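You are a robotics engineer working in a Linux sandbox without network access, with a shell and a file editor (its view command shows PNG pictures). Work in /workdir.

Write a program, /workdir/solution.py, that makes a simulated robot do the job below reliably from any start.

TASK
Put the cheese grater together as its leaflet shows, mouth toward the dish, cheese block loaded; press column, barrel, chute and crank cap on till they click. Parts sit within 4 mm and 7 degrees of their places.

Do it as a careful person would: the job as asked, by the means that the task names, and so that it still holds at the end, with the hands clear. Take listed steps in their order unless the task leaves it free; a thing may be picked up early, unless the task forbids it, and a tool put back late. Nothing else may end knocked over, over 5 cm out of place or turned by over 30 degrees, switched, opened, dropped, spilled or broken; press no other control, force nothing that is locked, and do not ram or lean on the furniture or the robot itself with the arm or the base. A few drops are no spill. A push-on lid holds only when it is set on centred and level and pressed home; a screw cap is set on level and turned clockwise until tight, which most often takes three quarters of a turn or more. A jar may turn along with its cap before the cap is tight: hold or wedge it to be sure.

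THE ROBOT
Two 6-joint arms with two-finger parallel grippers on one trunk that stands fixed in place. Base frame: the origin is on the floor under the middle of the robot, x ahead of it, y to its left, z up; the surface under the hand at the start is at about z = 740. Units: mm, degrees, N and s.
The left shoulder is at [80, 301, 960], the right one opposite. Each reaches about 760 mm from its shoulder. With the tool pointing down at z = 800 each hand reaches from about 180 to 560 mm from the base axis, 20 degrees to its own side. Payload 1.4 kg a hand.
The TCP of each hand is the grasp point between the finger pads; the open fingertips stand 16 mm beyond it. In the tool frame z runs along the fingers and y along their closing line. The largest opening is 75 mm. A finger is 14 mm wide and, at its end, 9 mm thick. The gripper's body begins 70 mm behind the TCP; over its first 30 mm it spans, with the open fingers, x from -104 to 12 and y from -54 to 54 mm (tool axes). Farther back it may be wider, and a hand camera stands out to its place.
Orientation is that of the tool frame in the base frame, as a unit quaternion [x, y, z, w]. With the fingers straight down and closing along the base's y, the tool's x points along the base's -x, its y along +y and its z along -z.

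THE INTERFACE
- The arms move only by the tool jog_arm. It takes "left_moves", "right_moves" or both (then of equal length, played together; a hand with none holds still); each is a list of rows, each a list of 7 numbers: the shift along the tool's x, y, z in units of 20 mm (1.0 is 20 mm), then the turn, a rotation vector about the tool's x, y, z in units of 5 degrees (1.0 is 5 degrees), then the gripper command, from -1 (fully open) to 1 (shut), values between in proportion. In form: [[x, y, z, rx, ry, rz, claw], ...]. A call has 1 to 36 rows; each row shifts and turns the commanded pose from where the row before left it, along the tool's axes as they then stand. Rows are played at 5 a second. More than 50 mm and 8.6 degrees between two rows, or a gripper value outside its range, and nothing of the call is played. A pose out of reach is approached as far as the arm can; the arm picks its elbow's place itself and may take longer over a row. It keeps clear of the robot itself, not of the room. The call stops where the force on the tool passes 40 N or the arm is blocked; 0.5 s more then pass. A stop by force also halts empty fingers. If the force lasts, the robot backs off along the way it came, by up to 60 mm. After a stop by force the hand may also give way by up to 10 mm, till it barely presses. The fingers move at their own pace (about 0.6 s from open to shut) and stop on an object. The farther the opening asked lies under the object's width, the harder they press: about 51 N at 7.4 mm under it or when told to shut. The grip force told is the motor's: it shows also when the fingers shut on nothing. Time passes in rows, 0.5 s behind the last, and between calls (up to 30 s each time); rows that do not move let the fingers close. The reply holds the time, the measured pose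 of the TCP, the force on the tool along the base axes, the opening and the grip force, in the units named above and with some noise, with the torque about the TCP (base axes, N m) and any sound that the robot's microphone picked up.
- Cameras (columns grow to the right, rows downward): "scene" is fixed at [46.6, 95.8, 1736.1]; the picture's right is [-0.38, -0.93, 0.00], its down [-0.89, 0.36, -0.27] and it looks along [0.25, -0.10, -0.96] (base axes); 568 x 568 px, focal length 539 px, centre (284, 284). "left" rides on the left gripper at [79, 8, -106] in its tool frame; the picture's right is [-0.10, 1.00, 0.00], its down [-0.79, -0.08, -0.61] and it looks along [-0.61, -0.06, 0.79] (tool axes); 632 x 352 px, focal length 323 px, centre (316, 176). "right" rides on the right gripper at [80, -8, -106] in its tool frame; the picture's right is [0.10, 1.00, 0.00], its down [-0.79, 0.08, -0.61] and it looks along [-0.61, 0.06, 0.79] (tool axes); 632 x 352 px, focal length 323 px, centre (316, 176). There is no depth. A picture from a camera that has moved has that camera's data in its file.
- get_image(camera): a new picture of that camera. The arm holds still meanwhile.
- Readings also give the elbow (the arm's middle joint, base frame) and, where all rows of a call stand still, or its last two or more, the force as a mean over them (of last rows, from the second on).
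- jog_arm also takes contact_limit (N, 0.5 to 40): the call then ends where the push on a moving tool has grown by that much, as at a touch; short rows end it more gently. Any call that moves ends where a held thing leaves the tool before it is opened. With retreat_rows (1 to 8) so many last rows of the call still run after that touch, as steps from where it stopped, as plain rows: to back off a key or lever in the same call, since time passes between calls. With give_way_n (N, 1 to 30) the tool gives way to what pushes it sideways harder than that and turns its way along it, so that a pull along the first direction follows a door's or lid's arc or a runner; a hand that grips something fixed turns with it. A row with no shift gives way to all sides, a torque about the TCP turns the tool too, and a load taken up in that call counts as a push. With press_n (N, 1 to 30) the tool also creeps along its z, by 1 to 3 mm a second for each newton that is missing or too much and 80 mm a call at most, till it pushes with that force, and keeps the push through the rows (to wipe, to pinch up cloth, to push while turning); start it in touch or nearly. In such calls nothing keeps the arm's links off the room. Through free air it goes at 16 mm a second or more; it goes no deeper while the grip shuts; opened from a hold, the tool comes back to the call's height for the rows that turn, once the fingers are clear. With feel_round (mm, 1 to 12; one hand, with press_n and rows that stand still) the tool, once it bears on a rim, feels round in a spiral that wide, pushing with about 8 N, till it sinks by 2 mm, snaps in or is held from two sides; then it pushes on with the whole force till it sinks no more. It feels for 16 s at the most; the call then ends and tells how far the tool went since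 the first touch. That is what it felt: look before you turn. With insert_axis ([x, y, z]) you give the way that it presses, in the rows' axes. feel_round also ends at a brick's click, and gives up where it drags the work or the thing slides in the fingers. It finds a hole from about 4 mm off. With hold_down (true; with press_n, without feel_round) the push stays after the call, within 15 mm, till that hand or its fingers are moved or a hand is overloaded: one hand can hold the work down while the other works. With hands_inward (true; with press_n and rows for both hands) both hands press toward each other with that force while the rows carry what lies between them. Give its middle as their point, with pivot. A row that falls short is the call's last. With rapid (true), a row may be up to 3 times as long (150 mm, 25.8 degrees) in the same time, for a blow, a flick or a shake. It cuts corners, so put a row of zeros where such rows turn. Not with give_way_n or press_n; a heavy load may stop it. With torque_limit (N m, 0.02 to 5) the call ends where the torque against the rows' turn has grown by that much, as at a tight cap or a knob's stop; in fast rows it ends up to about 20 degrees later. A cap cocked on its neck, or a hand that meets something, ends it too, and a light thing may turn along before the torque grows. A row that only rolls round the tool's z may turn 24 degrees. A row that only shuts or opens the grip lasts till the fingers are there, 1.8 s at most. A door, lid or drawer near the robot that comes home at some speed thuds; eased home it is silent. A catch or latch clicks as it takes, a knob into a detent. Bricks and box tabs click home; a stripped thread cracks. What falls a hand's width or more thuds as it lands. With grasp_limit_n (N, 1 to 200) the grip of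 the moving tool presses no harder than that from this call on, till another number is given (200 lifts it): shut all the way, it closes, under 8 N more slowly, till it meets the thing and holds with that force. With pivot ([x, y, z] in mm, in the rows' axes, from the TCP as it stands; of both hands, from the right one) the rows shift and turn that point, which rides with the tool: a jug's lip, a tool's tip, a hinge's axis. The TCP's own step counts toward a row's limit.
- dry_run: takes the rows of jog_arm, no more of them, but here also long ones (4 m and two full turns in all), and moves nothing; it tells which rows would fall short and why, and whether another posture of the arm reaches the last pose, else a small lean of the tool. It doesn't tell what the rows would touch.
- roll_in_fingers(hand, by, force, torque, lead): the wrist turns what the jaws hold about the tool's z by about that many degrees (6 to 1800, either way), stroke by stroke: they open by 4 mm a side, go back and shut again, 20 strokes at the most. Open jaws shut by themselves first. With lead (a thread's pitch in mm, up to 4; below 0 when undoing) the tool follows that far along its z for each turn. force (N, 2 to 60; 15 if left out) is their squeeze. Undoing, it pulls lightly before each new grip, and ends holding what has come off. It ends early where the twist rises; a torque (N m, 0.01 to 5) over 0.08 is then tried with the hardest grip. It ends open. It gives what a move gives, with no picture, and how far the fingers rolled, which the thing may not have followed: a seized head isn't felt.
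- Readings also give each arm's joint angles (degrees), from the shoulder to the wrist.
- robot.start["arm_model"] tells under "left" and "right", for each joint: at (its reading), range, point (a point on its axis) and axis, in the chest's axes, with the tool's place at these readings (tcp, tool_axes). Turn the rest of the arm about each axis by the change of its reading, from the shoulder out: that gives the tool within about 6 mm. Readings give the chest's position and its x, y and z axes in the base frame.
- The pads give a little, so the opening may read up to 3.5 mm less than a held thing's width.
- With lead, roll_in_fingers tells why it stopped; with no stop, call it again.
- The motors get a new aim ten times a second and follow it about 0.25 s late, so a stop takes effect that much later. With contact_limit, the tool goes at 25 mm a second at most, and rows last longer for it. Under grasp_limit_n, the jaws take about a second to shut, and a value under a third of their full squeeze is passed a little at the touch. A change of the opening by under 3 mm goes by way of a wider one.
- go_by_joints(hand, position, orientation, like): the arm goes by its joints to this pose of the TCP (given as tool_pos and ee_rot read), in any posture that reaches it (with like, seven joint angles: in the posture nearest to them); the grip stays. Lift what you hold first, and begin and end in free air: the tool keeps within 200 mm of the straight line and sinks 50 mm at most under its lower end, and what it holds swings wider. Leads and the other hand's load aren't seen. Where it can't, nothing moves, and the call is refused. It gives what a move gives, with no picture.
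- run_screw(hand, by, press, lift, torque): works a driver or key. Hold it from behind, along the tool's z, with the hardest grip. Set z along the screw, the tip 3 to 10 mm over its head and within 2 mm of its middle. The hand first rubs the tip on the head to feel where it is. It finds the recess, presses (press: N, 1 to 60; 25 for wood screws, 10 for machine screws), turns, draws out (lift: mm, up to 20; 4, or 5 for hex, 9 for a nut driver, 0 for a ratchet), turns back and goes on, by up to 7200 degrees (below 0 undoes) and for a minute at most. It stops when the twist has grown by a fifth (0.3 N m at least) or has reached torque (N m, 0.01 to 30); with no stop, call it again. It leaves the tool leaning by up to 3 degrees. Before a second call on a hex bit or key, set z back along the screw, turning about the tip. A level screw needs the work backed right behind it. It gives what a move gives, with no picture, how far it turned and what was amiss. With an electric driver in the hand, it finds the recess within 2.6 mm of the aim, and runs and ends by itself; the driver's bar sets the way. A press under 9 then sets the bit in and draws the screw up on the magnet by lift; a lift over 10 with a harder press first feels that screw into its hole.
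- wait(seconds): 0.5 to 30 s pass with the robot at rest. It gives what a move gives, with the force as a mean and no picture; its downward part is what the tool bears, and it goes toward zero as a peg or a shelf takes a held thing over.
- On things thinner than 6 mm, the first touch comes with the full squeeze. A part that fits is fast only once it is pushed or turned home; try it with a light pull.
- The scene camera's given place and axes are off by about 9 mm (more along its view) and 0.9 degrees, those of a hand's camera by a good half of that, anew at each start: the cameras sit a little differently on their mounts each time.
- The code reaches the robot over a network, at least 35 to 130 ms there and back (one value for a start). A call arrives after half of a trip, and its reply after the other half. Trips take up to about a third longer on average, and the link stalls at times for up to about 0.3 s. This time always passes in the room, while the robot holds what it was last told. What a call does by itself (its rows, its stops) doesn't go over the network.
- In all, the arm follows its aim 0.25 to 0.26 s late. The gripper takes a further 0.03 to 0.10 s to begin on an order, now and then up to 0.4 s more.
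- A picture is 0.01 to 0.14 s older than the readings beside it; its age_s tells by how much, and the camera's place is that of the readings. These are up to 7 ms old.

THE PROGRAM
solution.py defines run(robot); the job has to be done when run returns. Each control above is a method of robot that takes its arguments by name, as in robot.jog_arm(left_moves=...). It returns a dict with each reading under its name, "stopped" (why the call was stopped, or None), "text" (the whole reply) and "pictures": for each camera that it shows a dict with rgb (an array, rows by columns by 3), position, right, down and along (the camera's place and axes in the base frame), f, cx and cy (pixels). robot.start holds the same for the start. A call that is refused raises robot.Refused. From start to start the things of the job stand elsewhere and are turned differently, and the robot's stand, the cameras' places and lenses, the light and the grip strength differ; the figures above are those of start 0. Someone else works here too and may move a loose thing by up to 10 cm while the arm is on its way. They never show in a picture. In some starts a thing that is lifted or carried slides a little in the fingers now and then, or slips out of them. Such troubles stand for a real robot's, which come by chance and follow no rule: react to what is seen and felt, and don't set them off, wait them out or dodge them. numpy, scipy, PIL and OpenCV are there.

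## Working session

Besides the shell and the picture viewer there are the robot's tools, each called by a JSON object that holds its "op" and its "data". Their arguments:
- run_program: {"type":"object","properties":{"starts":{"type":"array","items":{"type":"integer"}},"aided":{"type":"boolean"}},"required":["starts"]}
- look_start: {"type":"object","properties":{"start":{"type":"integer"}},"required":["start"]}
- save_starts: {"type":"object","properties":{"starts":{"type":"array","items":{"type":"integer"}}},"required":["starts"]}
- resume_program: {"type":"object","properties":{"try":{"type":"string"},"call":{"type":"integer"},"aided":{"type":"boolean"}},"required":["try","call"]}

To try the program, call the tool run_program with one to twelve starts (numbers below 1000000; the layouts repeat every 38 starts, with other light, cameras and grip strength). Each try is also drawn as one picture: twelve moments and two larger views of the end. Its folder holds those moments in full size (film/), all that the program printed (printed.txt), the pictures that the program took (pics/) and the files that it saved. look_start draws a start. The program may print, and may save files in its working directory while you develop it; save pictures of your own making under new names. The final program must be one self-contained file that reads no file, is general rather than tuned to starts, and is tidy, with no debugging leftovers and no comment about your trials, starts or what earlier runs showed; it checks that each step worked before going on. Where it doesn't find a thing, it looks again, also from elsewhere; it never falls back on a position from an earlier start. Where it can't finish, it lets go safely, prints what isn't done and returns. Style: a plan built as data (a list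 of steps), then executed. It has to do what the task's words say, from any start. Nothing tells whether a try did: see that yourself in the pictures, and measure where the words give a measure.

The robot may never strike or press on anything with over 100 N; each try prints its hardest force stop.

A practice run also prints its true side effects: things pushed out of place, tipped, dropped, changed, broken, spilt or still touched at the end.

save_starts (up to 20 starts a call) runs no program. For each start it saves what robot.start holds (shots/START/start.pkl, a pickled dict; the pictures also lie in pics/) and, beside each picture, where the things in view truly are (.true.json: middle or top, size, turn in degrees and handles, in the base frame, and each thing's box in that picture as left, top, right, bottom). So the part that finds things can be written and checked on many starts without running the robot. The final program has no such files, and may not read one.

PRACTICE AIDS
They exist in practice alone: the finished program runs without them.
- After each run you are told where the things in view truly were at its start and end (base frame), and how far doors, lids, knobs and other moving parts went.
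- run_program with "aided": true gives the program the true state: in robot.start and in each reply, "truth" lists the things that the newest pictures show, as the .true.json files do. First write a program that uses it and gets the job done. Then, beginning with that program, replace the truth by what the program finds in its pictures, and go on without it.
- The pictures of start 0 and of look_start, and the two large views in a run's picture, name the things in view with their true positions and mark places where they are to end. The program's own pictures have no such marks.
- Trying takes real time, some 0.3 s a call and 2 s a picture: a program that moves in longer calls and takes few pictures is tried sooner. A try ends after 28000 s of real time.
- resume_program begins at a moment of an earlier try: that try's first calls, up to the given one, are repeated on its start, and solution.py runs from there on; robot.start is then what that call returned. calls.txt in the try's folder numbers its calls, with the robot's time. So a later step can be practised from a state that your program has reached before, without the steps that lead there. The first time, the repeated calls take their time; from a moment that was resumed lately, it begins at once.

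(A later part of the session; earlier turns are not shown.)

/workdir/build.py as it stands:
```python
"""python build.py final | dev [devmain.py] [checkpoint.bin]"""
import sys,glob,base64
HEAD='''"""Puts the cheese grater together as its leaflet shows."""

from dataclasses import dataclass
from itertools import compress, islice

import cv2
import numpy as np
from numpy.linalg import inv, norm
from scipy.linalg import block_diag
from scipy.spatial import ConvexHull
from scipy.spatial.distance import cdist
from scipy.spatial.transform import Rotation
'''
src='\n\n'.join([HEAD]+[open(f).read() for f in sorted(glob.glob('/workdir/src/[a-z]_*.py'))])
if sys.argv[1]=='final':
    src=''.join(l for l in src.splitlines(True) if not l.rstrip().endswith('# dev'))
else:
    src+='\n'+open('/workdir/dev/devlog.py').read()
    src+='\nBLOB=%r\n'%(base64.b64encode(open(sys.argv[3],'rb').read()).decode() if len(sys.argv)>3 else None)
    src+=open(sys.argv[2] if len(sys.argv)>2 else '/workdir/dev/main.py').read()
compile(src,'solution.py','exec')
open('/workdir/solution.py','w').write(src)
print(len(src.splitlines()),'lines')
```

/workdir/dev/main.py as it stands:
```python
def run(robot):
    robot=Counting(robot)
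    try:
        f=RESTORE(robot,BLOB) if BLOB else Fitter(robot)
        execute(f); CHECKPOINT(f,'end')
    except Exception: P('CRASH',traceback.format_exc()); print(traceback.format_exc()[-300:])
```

```bash
cd /workdir; cat src/j_cell.py src/g_space.py
```

```text
# ---------------------------------------------------------------- looking and travelling

SURVEY = (("right", 350, -200), ("right", 520, -130), ("right", 560, 50), ("right", 330, 40),
          ("left", 330, 330), ("left", 520, 330), ("left", 600, 200), ("left", 430, 150), ("left", 290, 170))
FRINGE = (("left", 260, 370), ("left", 250, 110), ("right", 250, -30), ("right", 260, -200))
REST = np.array([0.0, -25, 102, 78, 90, 0])


class Cell(Driver):
    """The robot, with what it knows of its surroundings."""

    def __init__(self, robot):
        self.scene, self.room, self.rng = Scene(), Room(), np.random.default_rng(0)
        self.parts, self.belief, self.span = self.scene.parts, self.scene.belief, None
        super().__init__(robot, self.belief)

    def space(self, without=(), hand=None):
        """What is to be kept clear of: the room, the parts that are not in a hand, and the arm beside this one."""
        placed = [(part.shape, part.world()) for part in self.scene.known() if part not in without and part.bearer not in self.hands]
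        if self.span is None:
            placed.append((CLUTTER, HERE))
        return Space(self.room, placed, self.other(hand).balls() if hand else None)

    def route(self, hand, goal):
        space, extra = self.space(hand=hand), hand.load_balls()
        return find_route(lambda q: space.clearance(arm_balls(hand.frames_at(q), extra)), hand.q, goal, self.rng)

    def travel(self, hand, goal):
        """Goes through free air to these joint angles."""
        if leeway(goal) < -8:
            raise Setback(f"the {hand.name} hand does not reach there")
        if (route := self.route(hand, goal)) is None:
            raise Setback(f"no way was found for the {hand.name} arm")
        self.follow(hand, route)

    def go(self, hand, target):
        self.travel(hand, joints_for(hand.side, hand.reading_at(target)))

    def park(self, hand):
        if np.abs(hand.q - REST).max() > 5:
            self.travel(hand, REST)

    def look(self, hand, seek=()):
        view = self.picture(hand)
        view.block_fingers(inv(hand.camera.local), hand.gap)
        view.screens = [(Screen(carried(inv(hand.camera.world()), self.other(hand).balls())), HERE)]
        matches = self.scene.study(view, hand.camera, seek)
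        self.room.study(view, hand.camera.world())
        self.view = view
        if "hopper" in matches:
            self.room.mill = self.parts["hopper"].world()[1, 3] - 85
        LOG("look", self, hand, view, matches)  # dev
        return matches

    def find_fingers(self, hand):
        """Finds how the camera sits on the hand."""
        for gap in (OPEN, 30, 0):
            self.set_gap(hand, gap)
            match = best_match(self.picture(hand), finger_shape(hand.gap), *self.belief.doubt(hand.camera, hand), [])
            LOG("fingers", self, hand, match)  # dev
            if match and match.support > 0.45:
                self.belief.learn(hand.camera, hand, match.seen_at, *match.evidence())

    def viewpoint(self, hand, point, distance, whim, side):
        """The joint angles from which the camera best sees a point from this side, in the upper half of its picture."""
        heading = np.degrees(np.arctan2(*(point - shoulder(hand.side))[1::-1]))
        yaw, tilt, lean = grid(np.arange(-90, 91, 15), np.arange(-20, 61, 10), (-25, 0, 25)).T
        eye = apply(hand.camera.local, distance * unit((0, -0.22, 1)))
        tools = pose(point) @ spin(Z, heading) @ spin(X, lean) @ spin(Y, -tilt) @ spin(Z, yaw) @ DOWN @ pose(-eye)
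        joints = hand.joints_at(tools)
        space, askew = self.space(hand=hand), np.abs(tilt + 5) + np.abs(lean)
        if side is not None:
            lines = unit((tools @ hand.camera.local)[:, :3, 3] - point)
            sight = np.r_[point, 0] + np.c_[lines, 0 * yaw][:, None] * np.linspace(60, distance, 8)[:, None]
            askew = 0.2 * askew + 90 * norm(lines - unit(side), axis=1) - 3 * np.minimum(space.clearance(sight), 10)
        costs = askew + 0.3 * np.abs(yaw) + whim * self.rng.normal(size=len(yaw))
        usable = np.flatnonzero(leeway(joints) > 6)
        if len(usable):
            balls = arm_balls(hand.frames_at(joints[usable]), hand.load_balls())
            usable = usable[space.clearance(balls) > 15]
        return joints[usable[costs[usable].argmin()]] if len(usable) else None

    def look_at(self, hand, point, distance, whim=0, seek=(), side=None):
        for farther in (0, 40, 80):
            joints = self.viewpoint(hand, np.array(point, float), distance + farther, whim, side)
            if joints is not None and (route := self.route(hand, joints)):
                self.follow(hand, route)
                return self.look(hand, seek)
        return {}

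    def look_across(self, hand, point):
        """Looks at a point near one hand with the other hand's camera, across the first one's line of sight."""
        other = self.other(hand)
        across = unit(np.cross(point - hand.camera.world()[:3, 3], Z))
        across *= np.sign(across @ (shoulder(other.side) - shoulder(hand.side) - 200 * X))
        self.set_gap(other, OPEN)
        return self.look_at(other, point, 220, side=across + 0.5 * Z)

    def sweep(self, done, whim, seek=()):
        """Looks over the table, hand by hand, till `done` says that it is enough."""
        for name, x, y in SURVEY + FRINGE * (whim > 0):
            if done():
                return
            hand = self.hands[name == "right"]
            self.park(self.other(hand))
            self.look_at(hand, np.r_[(x, y) + whim * self.rng.normal(size=2), TABLE], 370 - whim, whim, seek)

    def loose(self):
        return [part for part in self.scene.known() if part.bearer is None and part.name not in ("foot", "hopper")]

    def missing(self):
        return [part for part in self.parts.values()
                if part.name != "hopper" and (part.local is None or part.bearer is None and part.sightings < 2)]

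    def parts_found(self):
        return self.span is not None and not self.missing()

    def find_parts(self):
        """Looks till every part has been seen twice: first where it last was, then all over the table."""
        if self.span is None:
            for hand in self.hands:
                self.find_fingers(hand)
            self.sweep(lambda: False, 0)
        for whim in (0, 20, 40):
            for part in self.missing() * 3:
                place = part.world()[:2, 3] if part.known() else part.last_place
                if part in self.missing() and place is not None:
                    hand = self.hands[int(place[1] < 60)]
                    self.park(self.other(hand))
                    self.look_at(hand, np.r_[place, TABLE], 320, 25)
            self.sweep(lambda: not self.missing(), whim + 10)
            for part in self.missing():
                if part.local is None and (whim or part.last_place is not None):
                    part.lose(toppled=True)
        if self.missing():
            raise Setback("not found: " + ", ".join(part.name for part in self.missing()))
        if self.span is None:
            places = [part.world()[:2, 3] for part in self.loose()]
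            self.span = np.min(places, 0), np.max(places, 0)


CLUTTER = Shape()
CLUTTER.prism([(300, 500, 0), (300, 500, 105)], standing(500, 0, 0))
CLUTTER.done()
# ---------------------------------------------------------------- free space
# The arm and the hand are sets of balls (x, y, z, radius).

OPEN = 75.0
LINK_BALLS = {
    1: [(0, 0, z, 48) for z in (60, 130, 200)],
    2: [(0, 0, 0, 62)] + [(-60, 0, z, 44) for z in (20, 70, 120, 170, 220)],
    3: [(0, 0, 0, 48), (0, 0, 40, 42), (0, 0, 74, 42), (-50, 0, 74, 42)],
}
PALM_BALLS = np.array([(x, y, -85, 20) for x in (-89, -60, -31, -3) for y in (-45, -15, 15, 45)]
                      + [(-44, 0, z, 38) for z in (-115, -145)] + [(-84, 0, -120, 22)]
                      + [(x, 0, -113, 15) for x in (10, 35, 60)] + [(85 + 7 * k, y, -114 + 5.5 * k, 19) for k in (-1, 1) for y in (-13, 13)], float)
FINGER_BALLS = np.array([(x, radius, z, radius)
                         for z, radius, far in ((11.5, 4.5, -8), (5, 4.5, -15), (-2, 4.5, -21), (-10, 5, -27), (-20, 6, -35),
                                                (-31, 8, -49), (-44, 11, -76), (-57, 12, -106))
                         for x in np.linspace(7.5 - radius, far + radius, int((7.5 - far) / radius / 1.6) + 1)])


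def finger_balls(gap):
    return np.vstack([(FINGER_BALLS + (0, gap / 2, 0, 0)) * (1, side, 1, 1) for side in (1, -1)])


def carried(T, balls):
    balls = np.asarray(balls, float)
    centres = apply(T, balls[:, :3])
    return np.concatenate([centres, np.broadcast_to(balls[:, 3:], centres.shape[:-1] + (1,))], -1)


def arm_balls(frames, extra):
    """The balls of the links, of the palm and of what else rides with the tool."""
    links = [carried(frames[link], balls) for link, balls in LINK_BALLS.items()]
    return np.concatenate(links + [carried(frames[-1], np.vstack([PALM_BALLS, extra]))], -2)


class Room:
    """The table and what stands round it. Until they are seen, the wall and the leaflet are taken to be near."""

    def __init__(self):
        self.wall, self.leaflet, self.mill = 420.0, 580.0, -180.0
        self.borders = {BLUE: np.zeros((0, 3)), PALE: np.zeros((0, 3))}

    def study(self, view, camera):
        """Measures where the table's wood meets the blue wall and the white leaflet."""
        colours = np.where(view.blocked | view.silhouette(view.screens), -1, view.colours.astype(int))
        wood = cv2.morphologyEx(np.uint8(colours == WOOD), cv2.MORPH_OPEN, np.ones((9, 9)))
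        if camera[2, 3] < TABLE + 250:
            return
        for colour in self.borders:
            _, labels, sizes, _ = cv2.connectedComponentsWithStats(np.uint8(colours == colour))
            large = np.uint8((sizes[labels, cv2.CC_STAT_AREA] > 5000) & (labels > 0))
            points = on_level(view, camera, np.argwhere(wood & grown(large, 5))[:, ::-1], TABLE)
            x, y, _ = points.T
            chosen = (y > 350) & (x > 250) & (x < 700) if colour == BLUE else (x > 540) & (np.abs(y - 50) < 180)
            self.borders[colour] = np.vstack([self.borders[colour], points[chosen]])
        if len(self.borders[BLUE]) > 300:
            self.wall = np.median(self.borders[BLUE][:, 1])
        if len(self.borders[PALE]) > 600:
            self.leaflet = np.percentile(self.borders[PALE][:, 0], 30)

    def distance(self, points):
        x, y, z = np.moveaxis(points, -1, 0)
        ramp = (self.leaflet - x) * 0.89 + (z - TABLE) * 0.45
        return np.min([self.wall - 6 - y, np.maximum(ramp - 6, z - TABLE - 275), np.maximum(y - self.mill, z - TABLE - 105),
                       np.maximum(x - 172, z - 880), np.hypot(x, y) - 70], 0)


class Space:
    """Tells how far sets of balls keep from the room, from some parts and from other balls."""

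    def __init__(self, room, placed, balls=None):
        self.room, self.balls = room, balls
        self.placed = [(shape, inv(there), apply(there, shape.middle)) for shape, there in placed]
        self.top = max((apply(there, shape.corners)[:, 2].max() for shape, there in placed), default=TABLE)

    def clearance(self, balls, enough=20.0, table=True):
        flat = balls.reshape(-1, 4)
        centres, (x, y, z, radii) = flat[:, :3], flat.T.copy()
        gaps = np.minimum(self.room.distance(centres), z - TABLE if table else np.inf) - radii
        low = np.flatnonzero(z - radii < self.top + enough)
        x, y, z, reach = x[low], y[low], z[low], radii[low] + enough
        for shape, into, (a, b, c) in self.placed:
            near = low[(x - a) ** 2 + (y - b) ** 2 + (z - c) ** 2 < (1.25 * shape.radius + reach) ** 2]
            gaps[near] = np.minimum(gaps[near], shape.distance(apply(into, centres[near])) - radii[near])
        if self.balls is not None:
            big = self.balls[self.balls[:, 3] > 7]
            gaps = np.minimum(gaps, (cdist(big[:, :3], centres) - big[:, 3:]).min(0) - radii - 12)
        return np.minimum(gaps.reshape(balls.shape[:-1]).min(-1), enough)


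def joint_line(a, b, degrees):
    return np.linspace(a, b, int(np.abs((b - a) * (1.5, 1.5, 1.2, 0.8, 0.6, 0.5)).max() / degrees) + 2)


def find_route(clearance, start, goal, rng):
    """Joint angles to pass through, found by growing a tree from either end; `clearance` rates arrays of them."""
    ends = clearance(np.array([start, goal]))

    def free(a, b):
        line = joint_line(a, b, 1.5)
        wanted = [end - 2 + 2.5 * np.abs(line - q).max(1) for end, q in zip(ends, (start, goal))]
        return np.all(clearance(line) > np.minimum(np.min(wanted, 0), 18))

    trees, route = [[[start]], [[goal]]], [start, goal] if free(start, goal) else None
    for attempt in range(900):
        if route:
            break
        aim = start + (goal - start) * rng.uniform(-0.1, 1.1) + rng.normal(size=6) * (10 + attempt / 15) * (0.6, 1, 1, 1, 1, 1)
        aim = np.clip(aim - (0, 10, 0, 0, 0, 0), LOWEST + (5, 5, 30, 5, 15, 5), HIGHEST - (5, 5, 5, 5, 15, 5))
        reached = []
        for tree in trees:
            branch = min(tree, key=lambda branch: norm(branch[-1] - aim))
            near = branch[-1] + (aim - branch[-1]) * min(1, 12 / norm(aim - branch[-1]))
            if free(branch[-1], near):
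                reached += [branch + [aim]] * int(free(near, aim))
                tree.append(branch + [aim if reached and reached[-1][0] is branch[0] else near])
        if len(reached) == 2:
            route = reached[0] + reached[1][-2::-1]
    if route is None:
        return None
    route = [q for a, b in zip(route, route[1:]) for q in np.linspace(a, b, 5)[:-1]] + [goal]
    for _ in range(60):
        i, j = sorted(rng.integers(len(route), size=2))
        if j > i + 1 and free(route[i], route[j]):
            del route[i + 1:j]
    return route
```

```bash
cd /workdir; cat src/m_fitting.py src/z_main.py
```

```text
# ---------------------------------------------------------------- putting the parts together

class Joining:
    """A held part on its way to its seat."""

    def __init__(self, seat, at, hand, base, clicks):
        self.seat, self.at, self.hand, self.part, self.base, self.clicks = seat, at, hand, hand.held, base, clicks
        self.aside, self.twist, self.backing = np.zeros(3), 0.0, None

    def track(self):
        there, tip = self.base.world() @ self.at, np.array(self.seat.tip, float)
        end = pose(self.aside) @ there @ pose(tip) @ spin(Z, self.twist) @ pose(-tip) @ inv(self.part.local)
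        return Track(self.hand, end, self.seat.way * there[:3, 2], apply(self.part.local, tip), self.backing)


class Fitter(Handler):
    def __init__(self, robot):
        super().__init__(robot)
        self.seated, self.snapped = set(), []

    def fetch(self, seat):
        """Gets the part into a hand, held so that it can go on its seat."""
        part, base = self.parts[seat.part], self.parts[seat.base]
        for _ in range(6):
            if not self.parts_found():
                self.find_parts()
            if seat.part == "drum":
                self.read_square()
            goals = base.world() @ seat.variants() @ shift(z=-seat.way * seat.left)
            away = -seat.way * goals[0, :3, 2] * (seat.depth - seat.left + 25)
            lift = away if part.bearer else LIFT
            unaided = [seat.base == "drum" and self.backing_scores(self.other(hand), self.space()).max() < 0 for hand in self.hands]
            wish = part, lift, goals, away, np.hstack([seat.costs(self.grasps[part.name].poses) + 99 * alone for alone in unaided])
            move = self.choose(*wish)
            if move.score < 22 and self.make_room(wish, move.score):
                continue
            if move.score < -30:
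                raise Setback(f"no grasp takes the {part.name} to its place")
            self.pick(part, move, lift)
            if move.stop is None:
                return move
            self.set_down(move.hand, move.stop)
        raise Setback(f"the {part.name} could not be taken the right way")

    def hover(self, joining):
        """Holds the part before its seat and looks at the two with both cameras."""
        hand, foot = joining.hand, self.parts["foot"]
        grater, planned = [part for part in self.scene.known() if part is foot or isinstance(part.bearer, Part)], foot.world()
        track, sightings = joining.track(), sum(part.sightings for part in grater)
        self.go(hand, track.at(joining.seat.depth + 25))
        self.inspect(hand)
        self.look_across(hand, apply(track.at(joining.seat.depth + 10), track.point))
        if not foot.known() or sum(part.sightings for part in grater) == sightings or max(apart(planned, foot.world())) > 10:
            foot.sightings = 0
            raise Setback("the grater is not where it was")
        if joining.seat.base == "drum":
            joining.backing = self.back_drum([self.other(hand)])
            joining.clicks = self.clicks
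        else:
            self.park(self.other(hand))

    def engage(self, joining):
        """Lines the part up with its seat and takes it in as far as a light push does."""
        hand, seat = joining.hand, joining.seat
        for reach in (2.6, 3.4, 4.2):
            self.creep(hand, joining.track().at(seat.depth + 9), 9)
            self.inspect(hand)
            if not joining.base.known():
                raise Setback(f"the {seat.base} is not where it was")
            track = joining.track()
            self.line_up(track, seat.depth + 2, 0.6, 3.6)
            LOG("press", self, joining, "lined")  # dev
            self.slide(track, seat.depth - 6, 4, 1.5)
            LOG("press", self, joining, "touched")  # dev
            if self.feel_round(track, seat.depth - 4.5, reach, 2.5 * (seat.period > 30)):
                joining.aside = -joining.track().aside()
                self.slide(track, seat.left, 4, 3 if seat.left else 2)
                LOG("press", self, joining, "engaged")  # dev
                return track
            LOG("press", self, joining, "missed")  # dev
            self.relax(hand)
        raise Setback(f"the {seat.part} did not go in")

    def lower(self, joining, track):
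        """Lets the part come to rest."""
        if not joining.seat.left:
            self.slide(track, -3, 4, 1.5)
        return track

    def drive(self, joining, track):
        """Presses harder and harder till this part has clicked, and any that had come undone below it."""
        for _ in range(4):
            if self.clicks - self.pops < len({*self.snapped, joining.part}) or track.left() > 2.5:
                self.slide(track, -4, joining.seat.push, 1.2)
        return track

    def twist_on(self, joining, track):
        """Tries the crank at other turns till it takes the square, and then turns it to hang down."""
        for twist in (7, -7, 14, -14, 22, -22, 32, -32, 42, None):
            if track.left() < 4:
                break
            if twist is None:
                raise Setback("the crank did not take the square")
            self.relax(joining.hand)
            joining.twist = twist
            track = joining.track()
            self.line_up(track, 10.5, 0.8, 3)
            self.slide(track, 0, 4, 1.5)
            LOG("press", self, joining, f"twist {twist}")  # dev
        self.slide(track, -1.5, 4, 1.5)
        self.relax(joining.hand)
        joining.base.roll(joining.twist)
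        down = -joining.base.world()[2, :2]
        joining.twist = np.clip(np.degrees(np.arctan2(down[1], down[0])), -25, 25)
        upright = joining.track()
        if leeway(joining.hand.joints_at(np.array([upright.end, upright.end @ shift(z=-HOVER)]))).min() > 2:
            self.creep(joining.hand, upright.at(track.short()), 3, track.point)
            joining.base.roll(joining.twist)
        joining.twist = 0
        return joining.track()

    def pinch(self, joining, track):
        """Presses the cap on with both hands at once, so that the grater bears none of it."""
        backing = joining.backing
        for push in np.arange(2, joining.seat.push, 1.5):
            if self.clicks > joining.clicks and track.left() < 3:
                break
            track.push = backing.push = push
            self.nudge({track.hand: track.turns(track.short() - 0.5), backing.hand: backing.turns(-BENDING * push)})
            LOG("slide", self, track)  # dev
            LOG("slide", self, backing)  # dev
        self.relax(track.hand, backing.hand)
        if self.clicks == joining.clicks:
            raise Setback("the cap did not click")
        return track

    def fitted(self, seat):
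        part = self.parts[seat.part]
        if part not in self.seated or not isinstance(part.bearer, Part):
            return False
        upright = [snapped for snapped in self.snapped if snapped.name != "cap"]
        if upright[-1:] == [part] and self.clicks - self.pops < len(self.snapped):
            return False
        return part in self.snapped if seat.push else part.misses < 4

    def fit(self, seat):
        """Puts a part on its seat; one that is there already is first pressed again, or looked at again."""
        part, base = self.parts[seat.part], self.parts[seat.base]
        if part.bearer is base and seat.finish == "drive" and (part in self.snapped or seat.offset(part.local)[0] < 6):
            return self.press_again(seat)
        if part.bearer is base:
            self.confirm(seat)
            if self.fitted(seat):
                return
        move = self.fetch(seat)
        joining = Joining(seat, seat.variants()[move.goal], move.hand, base, self.clicks)
        self.hover(joining)
        self.complete(joining, self.engage(joining))

    def press_again(self, seat):
        part = self.parts[seat.part]
        move = self.choose(part, 0 * Z, part.world()[None], 0 * Z, np.tile(seat.costs(self.grasps[part.name].poses)[0], 2))
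        if move.score == -np.inf:
            raise Setback(f"no grasp presses the {part.name} home")
        at = min(seat.variants(), key=lambda at: apart(at, part.local)[1])
        self.seize(part, move)
        joining = Joining(seat, at, move.hand, self.parts[seat.base], self.clicks - (part in self.snapped))
        self.complete(joining, joining.track())
        self.pops = min(self.pops, self.clicks - len(self.snapped))

    def complete(self, joining, track):
        """Takes an engaged part home, leaves it there and looks how it sits."""
        seat, part = joining.seat, joining.part
        try:
            track = getattr(self, seat.finish)(joining, track)
        except Setback:
            if (self.clicks == joining.clicks if seat.part == "cap" else track.left() > 3.5) and part not in self.snapped:
                raise
        LOG("press", self, joining, "finished")  # dev
        self.relax(joining.hand)
        LOG("press", self, joining, "relaxed")  # dev
        if seat.push and self.clicks > joining.clicks and track.short() < 3.5 and part not in self.snapped:
            self.snapped.append(part)
        self.leave(joining, track.short() * (seat.part != "cheese"))
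        self.confirm(seat)
        LOG("seated", self, part, joining.at)  # dev
        if seat.part == "drum" and part in self.seated:
            self.read_square()

    def leave(self, joining, short):
        """Lets go of a part on its seat and takes the hands away; the drum is first pushed the rest of the way."""
        seat = joining.seat
        joining.part.put(joining.base, joining.at @ shift(z=-seat.way * short), spread(1, 1, 2, 1.5, 1.5, 3))
        self.release(joining.hand)
        self.withdraw(joining.hand)
        if seat.part == "drum":
            self.look(joining.hand)
            self.back_drum(self.hands)
        for hand in self.hands:
            self.withdraw(hand)
        self.loosen()

    def confirm(self, seat):
        """Looks, if need be from several sides, how the part sits; if it is not seen there, looks whether it fell."""
        part = self.parts[seat.part]
        hand = min(self.hands, key=lambda hand: apart(hand.world(), part.world())[0])
        seen = part.name in self.look(hand)
        for side in spokes(3):
            if seen and seat.holds(part.local):
                break
            self.belief.forget(part.slot, spread(1.5, 1.5, 2, 2, 2, 2), 1.0)
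            self.park(self.other(hand))
            there = part.world()
            seen |= part.name in self.look_at(hand, apply(there, part.shape.middle), 210, side=0.6 * side + Z - seat.way * there[:3, 2])
        if not seen and part not in self.snapped:
            felt = part.bearer, part.local
            part.lose(toppled=True)
            self.sweep(part.known, 10)
            if not part.known():
                part.put(*felt, spread(1, 1, 2, 1.5, 1.5, 3))
        part.misses = 0
        self.seated.discard(part)
        if part.bearer and (seat.holds(part.local) or part in self.snapped):
            self.seated.add(part)

    def loosen(self):
        """Allows for what a push may have done to the parts that are together."""
        for part in self.scene.known():
            if part.name == "foot":
                self.belief.forget(part.slot, spread(0.7, 0.7, 0, 0, 0, 0.4), 1.0)
            elif isinstance(part.bearer, Part):
                self.belief.forget(part.slot, spread(0.5, 0.5, 0.5, 0.5, 0.5, 0.5), 1.0)

    def flange(self):
        return pose(self.parts["drum"].world()[:3, 3], (self.parts["barrel"].world() @ spin(Y, 90))[:3, :3])

    def backing_scores(self, hand, space):
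        return self.grasps["flange"].rate(hand, space, self.flange()[None], -20 * self.flange()[:3, 2])[0]

    def back_drum(self, hands):
        """Sets two fingertips against the drum's flange, pushes it home and keeps a light push on it."""
        drum, grasps, axis = self.parts["drum"], self.grasps["flange"], self.flange()[:3, 2]
        spaces = [self.space(hand=hand) for hand in hands]
        if self.other(hands[0]).held:
            spaces[0].balls = np.vstack([spaces[0].balls, carried(pose(-40 * axis), spaces[0].balls)])
        scores = np.array([self.backing_scores(hand, space) for hand, space in zip(hands, spaces)])
        LOG("backing", self, scores.max(1))  # dev
        if scores.max() == -np.inf:
            raise Setback("no hand gets behind the drum")
        side, k = np.unravel_index(scores.argmax(), scores.shape)
        hand = hands[side]
        self.set_gap(hand, 47)
        self.go(hand, pose(-20 * axis) @ self.flange() @ grasps.poses[k])
        self.look(hand)
        track = Track(hand, self.flange() @ grasps.poses[k], axis, 16 * Z)
        self.line_up(track, 0, 0.9, 7)
        self.slide(track, drum.local[0, 3] + DRUM_HOME - 9, 3, 1.3)
        track.end = track.at(track.left())
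        drum.local[0, 3] = -DRUM_HOME
        self.belief.forget(drum.slot, spread(0.5, 0.5, 2, 0.5, 0.5, 0), 1.0)
        return track
# ---------------------------------------------------------------- the job

@dataclass
class Seat:
    """Where a part goes on its base, and how."""
    part: str
    base: str
    at: np.ndarray
    period: float
    depth: float
    finish: str
    push: float = 0
    way: int = -1
    left: float = 0
    tip: tuple = (0, 0, 0)
    play: tuple = (0,)

    def variants(self):
        return self.at @ spin(Z, grid(np.arange(0, 360, self.period), self.play).sum(1))

    def offset(self, local):
        """How far a part's tip is from its place on the base, and how much the part leans."""
        off = inv(self.at) @ local
        return norm(apply(off, np.array(self.tip)) - self.tip), lean_of(off)

    def holds(self, local):
        return np.all(np.less(self.offset(local), (3.8, 6)))

    def costs(self, grasps):
        """For each variant and grasp: for being turned, for a seat out of the camera's sight, and for pushing askew."""
        ahead = apply(inv(grasps), self.tip + 15 * self.way * Z) - (80, 0, -106)
        blind = np.clip(np.degrees(np.arctan2(ahead[:, 0], ahead[:, 2])) + 14, 0, 20) * (self.way < 0)
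        askew = lean_of(self.way * grasps)
        return 0.6 * np.abs(grid(np.arange(0, 360, self.period), self.play)[:, 1:]) + 0.5 * blind + 0.002 * self.push * askew


BENDING, DRUM_HOME = 0.15, 41.4
SQUEEZE = {"cheese": 15, "dish": 20}
SEATS = [
    Seat("dish", "foot", shift(-35.5, 0, 13.1), 30, 7, "lower"),
    Seat("column", "foot", shift(45, 0, 17.6), 90, 19, "drive", 28),
    Seat("barrel", "foot", shift(41, 0, 71.6), 360, 15, "drive", 28),
    Seat("drum", "barrel", shift(-41.4, 0, 48) @ spin(Y, 90), 90, 60, "lower", 0, 1, 9, (0, 0, 68), (0, 5, -5, 12, -12, 25, -25)),
    Seat("crank", "drum", shift(25.2, 0, 76.3), 360, 20, "twist_on", tip=(-25.2, 0, 0)),
    Seat("cap", "drum", shift(z=86), 30, 10, "pinch", 24),
    Seat("chute", "barrel", shift(4, 0, 79.2), 180, 7, "drive", 28),
    Seat("cheese", "chute", shift(z=-7.5), 180, 50.5, "lower", left=32),
    Seat("pusher", "chute", shift(z=28.5), 180, 14.5, "lower"),
]


@dataclass(eq=False)
class Step:
    """One step of the plan: what it is for, what does it, and what tells that it is done.

    It may fail `tries` times; after that the job goes on without it if it only `helps`."""
    aim: str
    do: callable
    done: callable
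    details: tuple = ()
    tries: int = 6
    helps: bool = False


PLAN = [
    Step("find the parts", Fitter.find_parts, Fitter.parts_found, tries=4),
    Step("stand up the parts that have toppled", Fitter.stand_up, Fitter.all_upright, helps=True),
    Step("stand the foot where both hands can work", Fitter.move_foot, Fitter.foot_stands_well, helps=True),
    Step("move the parts over which the grater would grow", Fitter.give_grater_room, Fitter.grater_has_room, tries=3, helps=True),
    *[Step(f"put the {seat.part} in its place", Fitter.fit, Fitter.fitted, (seat,)) for seat in SEATS],
    Step("take the hands away", Fitter.stand_clear, Fitter.hands_clear),
]


def attempt(action, *details):
    """Tells whether an action ran to its end, and prints why if it did not."""
    try:
        action(*details)
        return True
    except (Setback, np.linalg.LinAlgError) as setback:
        print(f"setback: {setback}")
        LOG("SETBACK", None, traceback.format_exc(limit=-6))  # dev
        return False


def run(robot):
    execute(Fitter(robot))


def execute(fitter):
    """Always does the first step that is not done, so that what comes undone is done again."""
    tried = dict.fromkeys(PLAN, 0.0)

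    def due(step):
        return not (step.helps and tried[step] >= step.tries or step.done(fitter, *step.details))

    while (step := next(filter(due, PLAN), None)) and tried[step] < step.tries:
        fitter.restlessness = min(4 * int(tried[step]), 10)
        CHECKPOINT(fitter, step.aim)  # dev
        if attempt(step.do, fitter, *step.details):
            tried[step] += 0.5 if due(step) else 0.15
        else:
            tried[step] += 1
            any(attempt(fitter.recover) for _ in range(4))
    if step:
        attempt(fitter.stand_clear)
        left = [later for later in PLAN if later.details and not later.done(fitter, *later.details)]
        print("not done:", "; ".join(later.aim for later in left or [step]))
    else:
        print("the grater is put together")
```

```bash
cd /workdir; cat src/f_scene.py src/e_belief.py; cat dev/sm.sh dev/pic.py dev/ed.py
```

```text
# ---------------------------------------------------------------- the scene

ROLLS = np.arange(-45, 45, 2.0)


class Scene:
    """Keeps track of the parts in the pictures of the hands' cameras."""

    def __init__(self):
        self.belief = Belief()
        shapes = catalogue()
        self.parts = {name: Part(self.belief, name, shapes[name]) for name in LOOKS}
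        self.square = shapes["square"]

    def known(self):
        return [part for part in self.parts.values() if part.known()]

    def study(self, view, camera, seek=()):
        """Brings the belief up to date with one picture; gives the matches of the parts that it shows."""
        def others(part, riders=()):
            seen = inv(camera.world())
            return [(other.shape, seen @ other.world()) for other in self.known() if other not in (part, *riders)] + view.screens

        def extent(part):
            return len(Sighting(view, part.shape, inv(camera.world()) @ part.world(), reach=0).points)

        matches = {}
        for part in sorted(filter(extent, self.known()), key=extent, reverse=True):
            match = best_match(view, part.shape, *self.belief.doubt(camera, part), others(part))
            if match is None or match.count < (12 if part.bearer else 20):
                continue
            coloured = colours_fit(view, part, match.seen_at, others(part), (DARK,))[0] > 0.6
            DOUBT(part, match, colours_fit(view, part, match.seen_at, others(part), (DARK,))[0])  # dev
            if match.support > part.support + (-0.1 if coloured else 0.15) and match.surprise < 30:
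                self.belief.learn(camera, part, match.seen_at, *match.evidence())
                part.sightings, part.misses, matches[part.name] = part.sightings + 1, 0, match
            elif match.sighting.share > 0.6:
                part.misses += 1
                gone = part.name != "hopper" and (part.misses > 1 or match.support < 0.3)
                if part.bearer is None and (gone or part.sightings < 2):
                    part.lose()
        for part in self.parts.values():
            if part.local is None or part.name in seek:
                to_beat = matches[part.name].support + 0.04 if part.name in matches else 0
                riders = [other for other in self.parts.values() if other is not part and other.on(part) is not None]
                match = self.find(view, camera, part, riders, others(part, riders), to_beat)
                if match:
                    matches[part.name] = match
            if part.name in matches and part.may_be_over():
                self.check_end(view, part, inv(camera.world()) @ part.world(), others(part))
        return matches

    @staticmethod
    def check_end(view, part, seen_at, others):
        """Turns a part over in the belief if the end that the camera sees has a socket and should not, or the other way."""
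        under = seen_at[:3, 2] @ seen_at[:3, 3] > 0
        end_at = seen_at if under else seen_at @ part.over
        pixels = view.project(apply(end_at, SOCKETS[part.name]))
        shown = (view.free(pixels) & (view.at(view.silhouette(others), pixels) == 0)).all(0)
        if shown.mean() > 0.7 and end_at[:3, 2] @ end_at[:3, 3] > 0.0025 * np.sum(end_at[:3, 3] ** 2):
            contrast = np.percentile(np.abs(np.subtract(*view.at(view.logs[..., 0], pixels[:, shown]))), 85)
            LOG("end", None, part.name, round(float(contrast), 2), bool(under))  # dev
            if contrast < 0.1 if under else contrast > 0.2:
                part.turn_over()

    def square_scores(self, view, camera):
        """How well a picture bears out the edges of the drum's square, at each of ROLLS."""
        seen = inv(camera.world())
        others = [(part.shape, seen @ part.world()) for part in self.known()]
        nudges = np.c_[grid((-0.4, 0, 0.4), (-0.4, 0, 0.4)), np.zeros(9)]
        scores = np.zeros(len(ROLLS))
        for k, seen_at in enumerate(seen @ self.parts["drum"].world() @ spin(Z, ROLLS)):
            sighting = Sighting(view, self.square, seen_at, others, reach=0)
            if len(sighting.points) < 15:
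                return 0 * scores
            strength = view.strength(view.project(apply(seen_at, sighting.points) + nudges[:, None]), sighting.normals)
            scores[k] = (strength / (strength + 0.04)).mean(1).max()
        return scores - np.median(scores)

    def find(self, view, camera, part, riders, others, to_beat):
        """Searches the whole picture for a part that is on the table, with the parts that it bears."""
        def allowed(spots):
            return spots[:, 1] < -120 if part.name == "hopper" else spots[:, 1] > -300

        trial, best = Part(self.belief, part.name, part.shape), None
        if riders:
            trial.shape = Shape.joined([(each.shape, each.on(part)) for each in (part, *riders)])
            trial.colours, trial.support = (DARK, PALE, BLUE, RED), 0.55
        for there in (there for rest in part.rests for there in candidates(view, camera.world(), trial, rest, others, allowed)):
            trial.lay(there, 5, 6)
            expected, doubt = self.belief.doubt(camera, trial)
            match = Match(view, trial.shape, expected, doubt, expected, others)
            own, alike, wood = colours_fit(view, trial, match.seen_at, others)
            sound = match.sighting.share > 0.65 and match.support > trial.support and own > 0.7 and alike < 0.35 and wood > 0.3
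            DEBUG(part.name, there, match, own, alike, wood, sound)  # dev
            if sound and (best is None or match.support > best[0].support):
                best = match, there
        self.belief.dismiss(trial)
        if best and best[0].support > to_beat:
            match, there = best
            reverse = there[:3, 2] @ part.lay_at[:3, 2] < -0.3
            part.lay(there, 10, 10)
            self.belief.learn(camera, part, match.seen_at, *match.evidence())
            if reverse and part.may_be_over():
                part.turn_over()
            part.sightings, part.misses = 1, 0
            return match
# ---------------------------------------------------------------- what the robot believes

def spread(*deviations):
    return np.diag(np.square(deviations, dtype=float))


class Belief:
    """A Kalman filter over the errors of the arms, the cameras' mounts and the poses of the things."""

    def __init__(self):
        self.members, self.cov = [], np.zeros((0, 0))

    def enrol(self, member, spreads):
        self.members.append(member)
        self.cov = block_diag(self.cov, spread(*spreads))
        return slice(len(self.cov) - len(spreads), len(self.cov))

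    def dismiss(self, member):
        """Takes out the member that was enrolled last."""
        self.members.remove(member)
        self.cov = self.cov[:member.slot.start, :member.slot.start]

    def forget(self, slot, doubt, kept=0.0):
        """Keeps only a share of what is known of these entries, and adds doubt."""
        self.cov[slot] *= kept
        self.cov[:, slot] *= kept
        self.cov[slot, slot] += doubt

    def relation(self, viewer, body):
        """The pose of a body in the viewer's frame, and its rates by the entries of the filter."""
        seen_at = inv(viewer.world()) @ body.world()
        return seen_at, body.rates() - adjoint(inv(seen_at)) @ viewer.rates()

    def doubt(self, viewer, body):
        seen_at, rates = self.relation(viewer, body)
        return seen_at, rates @ self.cov @ rates.T

    def learn(self, viewer, body, seen_at, information, pull=np.zeros(6)):
        change = np.zeros(len(self.cov))
        for _ in range(3):
            expected, rates = self.relation(viewer, body)
            link = self.cov @ rates.T
            gain = link @ inv(np.eye(6) + information @ rates @ link)
            step = gain @ (pull + information @ (to_step(inv(expected) @ seen_at) + rates @ change)) - change
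            for member in self.members:
                member.nudge(step[member.slot])
            change += step
        self.cov -= gain @ information @ link.T
        self.cov = (self.cov + self.cov.T) / 2


class Body:
    """A thing with an uncertain pose: on the table, or borne by a hand or by another thing."""

    def __init__(self, belief):
        self.belief, self.bearer, self.local = belief, None, None
        self.slot = belief.enrol(self, np.ones(6))

    def put(self, bearer, local, doubt):
        self.bearer, self.local = bearer, local
        self.belief.forget(self.slot, doubt)

    def world(self):
        return self.bearer.world() @ self.local if self.bearer else self.local

    def rates(self):
        rates = adjoint(inv(self.local)) @ self.bearer.rates() if self.bearer else np.zeros((6, len(self.belief.cov)))
        rates[:, self.slot] += np.eye(6)
        return rates

    def nudge(self, step):
        if self.local is not None:
            self.local = self.local @ from_step(step)


class Part(Body):
    def __init__(self, belief, name, shape):
        super().__init__(belief)
        self.name, self.shape = name, shape
        self.colours, self.shades, self.mark, self.period, self.support = LOOKS[name]
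        self.over = shift(z=2 * shape.middle[2]) @ spin(X, 180)
        self.sightings = self.misses = 0
        self.rests, self.lay_at, self.last_place = [HERE], HERE, None

    def lose(self, toppled=False):
        """Gives up its pose; from now on it may be found lying, if it has toppled."""
        if self.known():
            self.last_place = self.world()[:2, 3]
        self.bearer = self.local = None
        if toppled:
            self.rests = [HERE] + [self.shape.resting(pose(rotation=turning(turn))) for turn in TOPPLES.get(self.name, [])]

    def reframe(self, change):
        """Gives it another frame, in which it looks much the same."""
        self.local, into = self.local @ change, adjoint(inv(change))
        self.belief.cov[self.slot] = into @ self.belief.cov[self.slot]
        self.belief.cov[:, self.slot] = self.belief.cov[:, self.slot] @ into.T

    def roll(self, degrees):
        self.reframe(spin(Z, degrees))

    def may_be_over(self):
        return self.name in SOCKETS and self.bearer is None and len(self.rests) > 1

    def turn_over(self):
        self.reframe(self.over)
        self.lay_at = self.lay_at @ self.over

    def known(self):
        return self.local is not None and (not isinstance(self.bearer, Part) or self.bearer.known())

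    def on(self, base):
        """Its pose on a part that bears it, or on itself; None if that one does not."""
        if self is base:
            return HERE
        below = self.bearer.on(base) if isinstance(self.bearer, Part) else None
        return None if below is None else below @ self.local

    def lay(self, there, distance, angle):
        """Puts it on the table, with doubt about its place and its turn."""
        into = adjoint(pose(rotation=there[:3, :3].T))
        tilt, self.lay_at = 0.1 if there[2, 2] > 0.99 else 2.0, there
        self.put(None, there, into @ spread(distance, distance, 0.5 * tilt + 0.05, tilt, tilt, angle) @ into.T)


class Linkage:
    """Where a TCP truly is: the joints' readings, with the arm's stand, zeros, sag and play put right."""

    STAND, ZEROS, SAG, PLAY = (slice(k, k + 6) for k in (0, 6, 12, 18))
    USUAL = np.r_[0, 0, -1, 0, -0.65, 0, np.zeros(6), 0, 0.045, 0.03, 0.37, 0.22, 0, np.zeros(6)]
    SPREADS = np.array([[10, 5, 3, 0.4, 0.6, 0.3], [0.6, 0.7, 0.7, 2.5, 2, 2.2],
                        [0.01, 0.05, 0.05, 0.22, 0.22, 0.01], [0.1, 0.1, 0.1, 0.2, 0.2, 0.2]]).ravel()
    LINK_WEIGHTS = ((1, (0, 0, 132), 14.4), (2, (-30, 0, 122), 9.6), (3, (0, 0, 37), 4.6), (5, (0, 0, 56), 9.8))

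    def __init__(self, belief, side):
        self.belief, self.side = belief, side
        self.errors, self.q, self.load = self.USUAL.copy(), np.zeros(6), np.zeros(6)
        self.slot = belief.enrol(self, self.SPREADS)
        self.nudge(0)

    def nudge(self, step):
        self.errors += step
        self.stand = pose(shoulder(self.side)) @ from_step(self.errors[self.STAND]) @ pose(-shoulder(self.side))
        self.frames = self.frames_at(self.q)

    def moved_to(self, q):
        kept = np.exp(-np.abs(q - self.q).max() / 8)
        self.errors[self.PLAY] *= kept
        doubt = spread(*self.SPREADS[self.PLAY]) * (1 - kept ** 2)
        self.belief.forget(slice(self.slot.stop - 6, self.slot.stop), doubt, kept)
        self.q, self.load = q, self.load_at(q)
        self.nudge(0)

    def load_at(self, q):
        """The torque of the arm's own weight about each joint, N m."""
        frames = np.array(linkage(self.side, q))
        axes = np.einsum("kij,kj->ki", frames[:6, :3, :3], joint_axes(self.side))
        torques = np.zeros(6)
        for link, middle, weight in self.LINK_WEIGHTS:
            levers = apply(frames[link], middle) - frames[:link + 1, :3, 3]
            torques[:link + 1] += np.sum(np.cross(Z, levers) * axes[:link + 1], 1) * weight / 1000
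        return torques

    def bend(self, load):
        return self.errors[self.ZEROS] + self.errors[self.SAG] * load + self.errors[self.PLAY]

    def frames_at(self, q):
        return [self.stand @ frame for frame in linkage(self.side, q + self.bend(self.load))]

    def joints_at(self, T):
        """About what the joints read when the TCP truly is at T."""
        return joints_for(self.side, inv(self.stand) @ T) - self.bend(self.load)

    def reading_at(self, T):
        """What the TCP reads when it truly is at T."""
        q = self.joints_at(T)
        return linkage(self.side, q + self.bend(self.load) - self.bend(self.load_at(q)))[-1]

    def world(self):
        return self.frames[-1]

    def rates(self):
        into = inv(self.world())
        joints = np.array([adjoint(into @ frame)[:, 3:] @ axis for frame, axis in zip(self.frames, joint_axes(self.side))]).T
        rates = np.zeros((6, len(self.belief.cov)))
        rates[:, self.slot] = np.c_[adjoint(into @ pose(shoulder(self.side))), joints, joints * self.load, joints]
        return rates
#!/bin/bash
# sm.sh RUNDIR [pattern]: compact, de-duplicated summary
grep "${2:-SETBACK\|CHOOSE\|SEATED\|STAND\|MOVED\|PRESS [m]\|CRASH}" runs/$1/log.txt | sed 's/truth@.*z \[[0-9., ]*\]//; s/<run_path>.Setback://; s/\.0\([], ]\)/\1/g; s/ tilt 0//; s/  */ /g; s/ [0-9]*s\]/]/' | cut -c1-${W:-150} | awk '{k=$0; sub(/^\[[0-9]*\]/,"",k); if(!s[k]++) print}'
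import sys,glob,json,os; sys.path.insert(0,'/workdir')
from solution import *
import solution
def pic(run,call):
    calls=[int(l.split()[0]) for l in open(f'/workdir/runs/{run}/calls.txt') if 'get_image' in l]
    files=sorted([f for f in glob.glob(f'/workdir/runs/{run}/pics/*.png') if not os.path.basename(f).startswith('000')],key=lambda f:int(os.path.basename(f).split('_')[0]))
    f=files[calls.index(call)]; j=json.load(open(f[:-4]+'.json'))
    v=View(cv2.imread(f)[:,:,::-1],j['f'],(j['cx']-.5,j['cy']-.5))
    return v,pose(j['position'],Rotation.from_matrix(np.c_[j['right'],j['down'],j['along']]).as_matrix()),f
def ck(run,call):
    import base64
    return solution.RESTORE(None,base64.b64encode(open(f'/workdir/runs/{run}/ck_{call:04d}.bin','rb').read()))
def sub(f,a,b,n=1):
    f='/workdir/'+(f if '/' in f else 'src/'+f+'.py'); s=open(f).read(); assert s.count(a)==n,(f,a,s.count(a))
    open(f,'w').write(s.replace(a,b))
def between(f,a,b,new):
    f='/workdir/'+(f if '/' in f else 'src/'+f+'.py'); s=open(f).read(); assert s.count(a)==1,(f,a,s.count(a)); i=s.index(a); j=s.index(b,i+1) if b else len(s)
    open(f,'w').write(s[:i]+new+s[j:])
```

```bash
cd /workdir; cat dev/devlog.py; cat dev/sab.py; cat dev/mksab.sh
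```

```text
# dev-only logging
import pickle, time, io, base64, traceback, zlib, re
np.set_printoptions(precision=1, suppress=True, linewidth=250)
_NAMES={'grater foot':'foot','cheese dish':'dish','grater column':'column','grater barrel':'barrel','grater drum':'drum','grater crank':'crank','crank cap':'cap','feed chute':'chute','cheese block':'cheese','cheese pusher':'pusher'}
_S=dict(calls=0,truth={},f=None,t=0,n=0)
def P(*a):
    if _S['f'] is None: _S['f']=open('log.txt','w')
    print(f"[{_S['calls']} {_S['t']:.0f}s]",*a,file=_S['f'],flush=True)
def DEBUG(*a): pass
def DOUBT(p,m,own):
    if not (m.support>p.support+(-0.1 if own>.6 else .15) and m.surprise<30) and (m.sighting.share>.4): _S.setdefault('doubt',[]).append(f'{p.name}(s{m.support:.2f} n{m.count} u{m.surprise:.0f} c{own:.2f} v{m.sighting.share:.2f})')
class Counting:
    def __init__(s,r): s.r=r; s.start=r.start; s.Refused=r.Refused
    def __getattr__(s,n):
        def f(**k):
            _S['calls']+=1
            out=getattr(s.r,n)(**k); _S['t']=out.get('time_s',_S['t'])
            tr=out.get('truth')
            if tr and n=='get_image':
                for t in (tr['things'] if isinstance(tr,dict) else tr):
                    if t['name'] in _NAMES: _S['truth'][_NAMES[t['name']]]=(_S['calls'],t)
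            return out
        return f
def _fmt(T): return f"{T[:3,3]} yaw {yaw_of(T):.0f} tilt {np.degrees(np.arccos(np.clip(T[2,2],-1,1))):.0f}"
def _tr(n):
    if n not in _S['truth']: return ''
    c,t=_S['truth'][n]; return f"truth@{c} {t['centre']} yaw {t['yaw']} tilt {t['tilt']} z {t['foot_top_z']}"
def LOG(kind,c,*a):
    if kind=='jog':
        rows,opt,r=a
        for h in c.hands:
            if h.held: _S.setdefault('was',{}).pop(h.held.name,None)
        for k,v in rows.items():
            h=c.hands[k.startswith('right')]; v=np.array(v); W=h.world()
            P(' jog',h.name[0],len(v),'sum',(v[:,:6].sum(0)*c.ROW),'at',W[:3,3],'F',h.force,'gap',h.gap,opt or '',r['stopped'] or '')
        t=[l for l in r['text'].splitlines() if l and not re.match(r'(left|right|time|chest|truth)',l)]
        if t: P('   text:',' | '.join(t)[:400])
    elif kind=='look':
        h,view,m=a; seen=inv(h.camera.world())
        P('LOOK',h.name[0],' '.join(f'{n}:{x.support:.2f}/{x.count}/{x.surprise:.0f}' for n,x in m.items()),'| miss',[p.name for p in c.parts.values() if p.misses and p.known()],'lost',[p.name for p in c.parts.values() if not p.known()],*_S.pop('doubt',[]))
        for n,(k,t) in _S['truth'].items():
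            p=c.parts[n]; was=_S.setdefault('was',{}).get(n)
            if p.bearer is not None and not (was and was[2] is p.bearer): _S['was'].pop(n,None); was=None
            if p.bearer in c.hands: continue
            if was and (norm(np.subtract(was[1],t['centre']))>6 or n=='foot' and abs(was[3]-t['yaw'])>3): P('MOVED',n,was[0],was[1],was[3],'->',k,t['centre'],t['yaw'],'tilt',t['tilt'])
            if k==_S['calls'] or was: _S['was'][n]=(k,t['centre'],p.bearer,t['yaw'])
        if h.held: P('   held',to_step(h.held.local))
        im=cv2.resize(view.rgb[:,:,::-1],None,fx=2,fy=2,interpolation=cv2.INTER_CUBIC); kn=c.scene.known()
        for p in kn:
            at=seen@p.world(); s=Sighting(view,p.shape,at,[(o.shape,seen@o.world()) for o in kn if o is not p],reach=3)
            if not len(s.points): continue
            for q,w in zip(view.project(apply(at,s.points))*2+.5,s.equations(at,1.0)[2]):
                cv2.circle(im,(int(q[0]*16),int(q[1]*16)),14,((0,255,0) if p.name in m else (0,255,255)) if w>.3 else (255,0,255),-1,cv2.LINE_AA,4)
        cv2.imwrite(f"look_{_S['calls']:04d}.jpg",im,[cv2.IMWRITE_JPEG_QUALITY,85])
    elif kind=='fingers':
        h,m=a; P('fingers',h.name,m and round(m.support,2),h.camera.local[:3,3])
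    elif kind=='choose':
        p,taking,ending,stops,scores=a
        P('CHOOSE',p.name,_fmt(p.world()),_tr(p.name),f'take {taking.max():.0f} end {ending.max():.0f} direct {np.minimum(taking,ending.max(0)).max():.0f} stops {len(stops)} score {scores.max():.0f}')
    elif kind=='press':
        j,n=a; P('PRESS',n,j.part.name,f'left {j.track().left():.1f}',to_step(inv(j.base.world()@j.at)@j.part.world()),'F',j.hand.force,'clicks',c.clicks,c.pops)
    elif kind=='slide':
        t,=a; P('  slide',t.hand.name[0],f'short {t.short():.1f} left {t.left():.1f} push {t.push:.1f} res {-t.hand.force@t.way:.1f} side',t.miss()-t.way*t.short(),'F',t.hand.force,'lag',t.hand.lag)
    elif kind=='feel':
        t,w,d=a; P('  feel',f'short {t.short():.1f} left {t.left():.1f} res {-t.hand.force@t.way:.1f} drag {d:.1f} want',w,'at',w-t.aside(),'F',t.hand.force,f'{apart(t.end,t.hand.world())[1]:.1f}')
    elif kind=='step':
        h,t,p=a; P('  step',h.name[0],'miss',apply(t,p)-apply(h.world(),p),f'{apart(t,h.world())[1]:.1f}','lag',h.lag)
    elif kind=='seated':
        p,at=a; P('SEATED',p.name,p in c.seated,p in c.snapped,to_step(inv(at)@p.local) if p.bearer else 'OFF',_tr(p.name),'|',_tr(p.bearer.name) if p.bearer else '')
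    elif kind=='stand': P('STAND',_fmt(a[0]),'->',_fmt(a[1]),[p.name for p in a[2]],_tr('foot'))
    elif kind=='SETBACK': P('SETBACK',' < '.join(re.findall(r', in (\w+)',a[0])[::-1]),'::',a[0].strip().splitlines()[-1][-150:])
    elif kind=='rolled': P('ROLLED',_fmt(a[0].world()),'x',a[0].world()[:3,0]*57.3,_tr('drum'))
    else: P(kind,*a)
class _Pk(pickle.Pickler):
    def persistent_id(s,o):
        if isinstance(o,type) and globals().get(o.__name__) is o and o.__module__==Shape.__module__: return ('class',o.__name__)
        if isinstance(o,(Counting,View,Grasps,Move)): return ('none',)
        if isinstance(o,Shape): return ('none',)
    def reducer_override(s,o):
        if type(o).__module__==Shape.__module__ and not isinstance(o,type): return (object.__new__,(type(o),),o.__dict__)
        return NotImplemented
class _Un(pickle.Unpickler):
    def persistent_load(s,i): return globals()[i[1]] if i[0]=='class' else None
def CHECKPOINT(c,tag):
    b=io.BytesIO(); _Pk(b).dump((c,_S['calls'])); open(f"ck_{_S['calls']:04d}.bin",'wb').write(zlib.compress(b.getvalue())); P('STEP',tag)
def RESTORE(robot,blob):
    c,_S['calls']=_Un(io.BytesIO(zlib.decompress(base64.b64decode(blob)))).load(); c.robot=robot; sh=catalogue()
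    for n,p in c.parts.items(): p.shape=sh[n]; p.rests[0]=HERE; p.over=shift(z=2*p.shape.middle[2])@spin(X,180); p.colours,p.shades,p.mark,p.period,p.support=LOOKS[n]; p.lay_at=getattr(p,"lay_at",HERE)
    PATCH(c,robot); c.scene.square=sh['square']; c.grasps={n:Grasps(n,c.parts.get(n,c.parts["drum"]).shape) for n in GRIPS}
    return c
def PATCH(c,robot): c.waiting=[]
DROPS=['dish','column','barrel','drum','crank','cap','chute','cheese','pusher']; SHOW=['cap','chute']; SHOVE=[]
exec(CONFIG)
_follow=Driver.follow; _pick=Handler.pick; _fetch=Fitter.fetch
def follow2(s,hand,route):
    if hand.held and hand.held.name in DROPS and not _S.get('showing'):
        DROPS.remove(hand.held.name); r=s.robot; P('SABOTAGE drop',hand.held.name)
        class R:
            Refused=r.Refused
            def jog_arm(_,**k):
                s.robot=r; m=k[hand.name+'_moves']; n=len(m)//2
                for row in m[max(n-2,0):n+2]: row[6]=-1.0
                return r.jog_arm(**k)
        s.robot=R()
    _follow(s,hand,route)
def pick2(s,part,move,away):
    _pick(s,part,move,away)
    if part.name in SHOW:
        SHOW.remove(part.name); h=move.hand; _S['showing']=1
        Ts=np.array([pose((x,60*h.side,z))@spin(Z,a)@spin(X,-h.side*t)@DOWN for x in (380,450) for z in (950,1000) for a in (-30,0,30) for t in (50,65,80)])
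        ok=leeway(h.joints_at(Ts))>8; T=Ts[ok][(Ts[ok]@part.local)[:,2,2].argmin()]
        s.go(h,T); W=part.world(); s.set_gap(s.other(h),OPEN)
        s.look_at(s.other(h),W[:3,3],150,side=-W[:3,2]+0.3*Z); P('SHOWN',part.name); s.park(s.other(h)); _S['showing']=0
def fetch2(s,seat):
    m=_fetch(s,seat)
    if seat.part in SHOVE:
        SHOVE.remove(seat.part); f=s.parts['foot']; a=s.rng.uniform(0,360); f.local=f.local@spin(Z,a)@shift(25)@spin(Z,8-a); P('SABOTAGE shove')
    return m
Driver.follow=follow2; Handler.pick=pick2; Fitter.fetch=fetch2
#!/bin/bash
# mksab.sh "python config" [checkpoint]
cd /workdir; (echo "CONFIG='''$1'''"; cat dev/sab.py dev/main.py) > /tmp/sabmain.py; python build.py dev /tmp/sabmain.py $2
```

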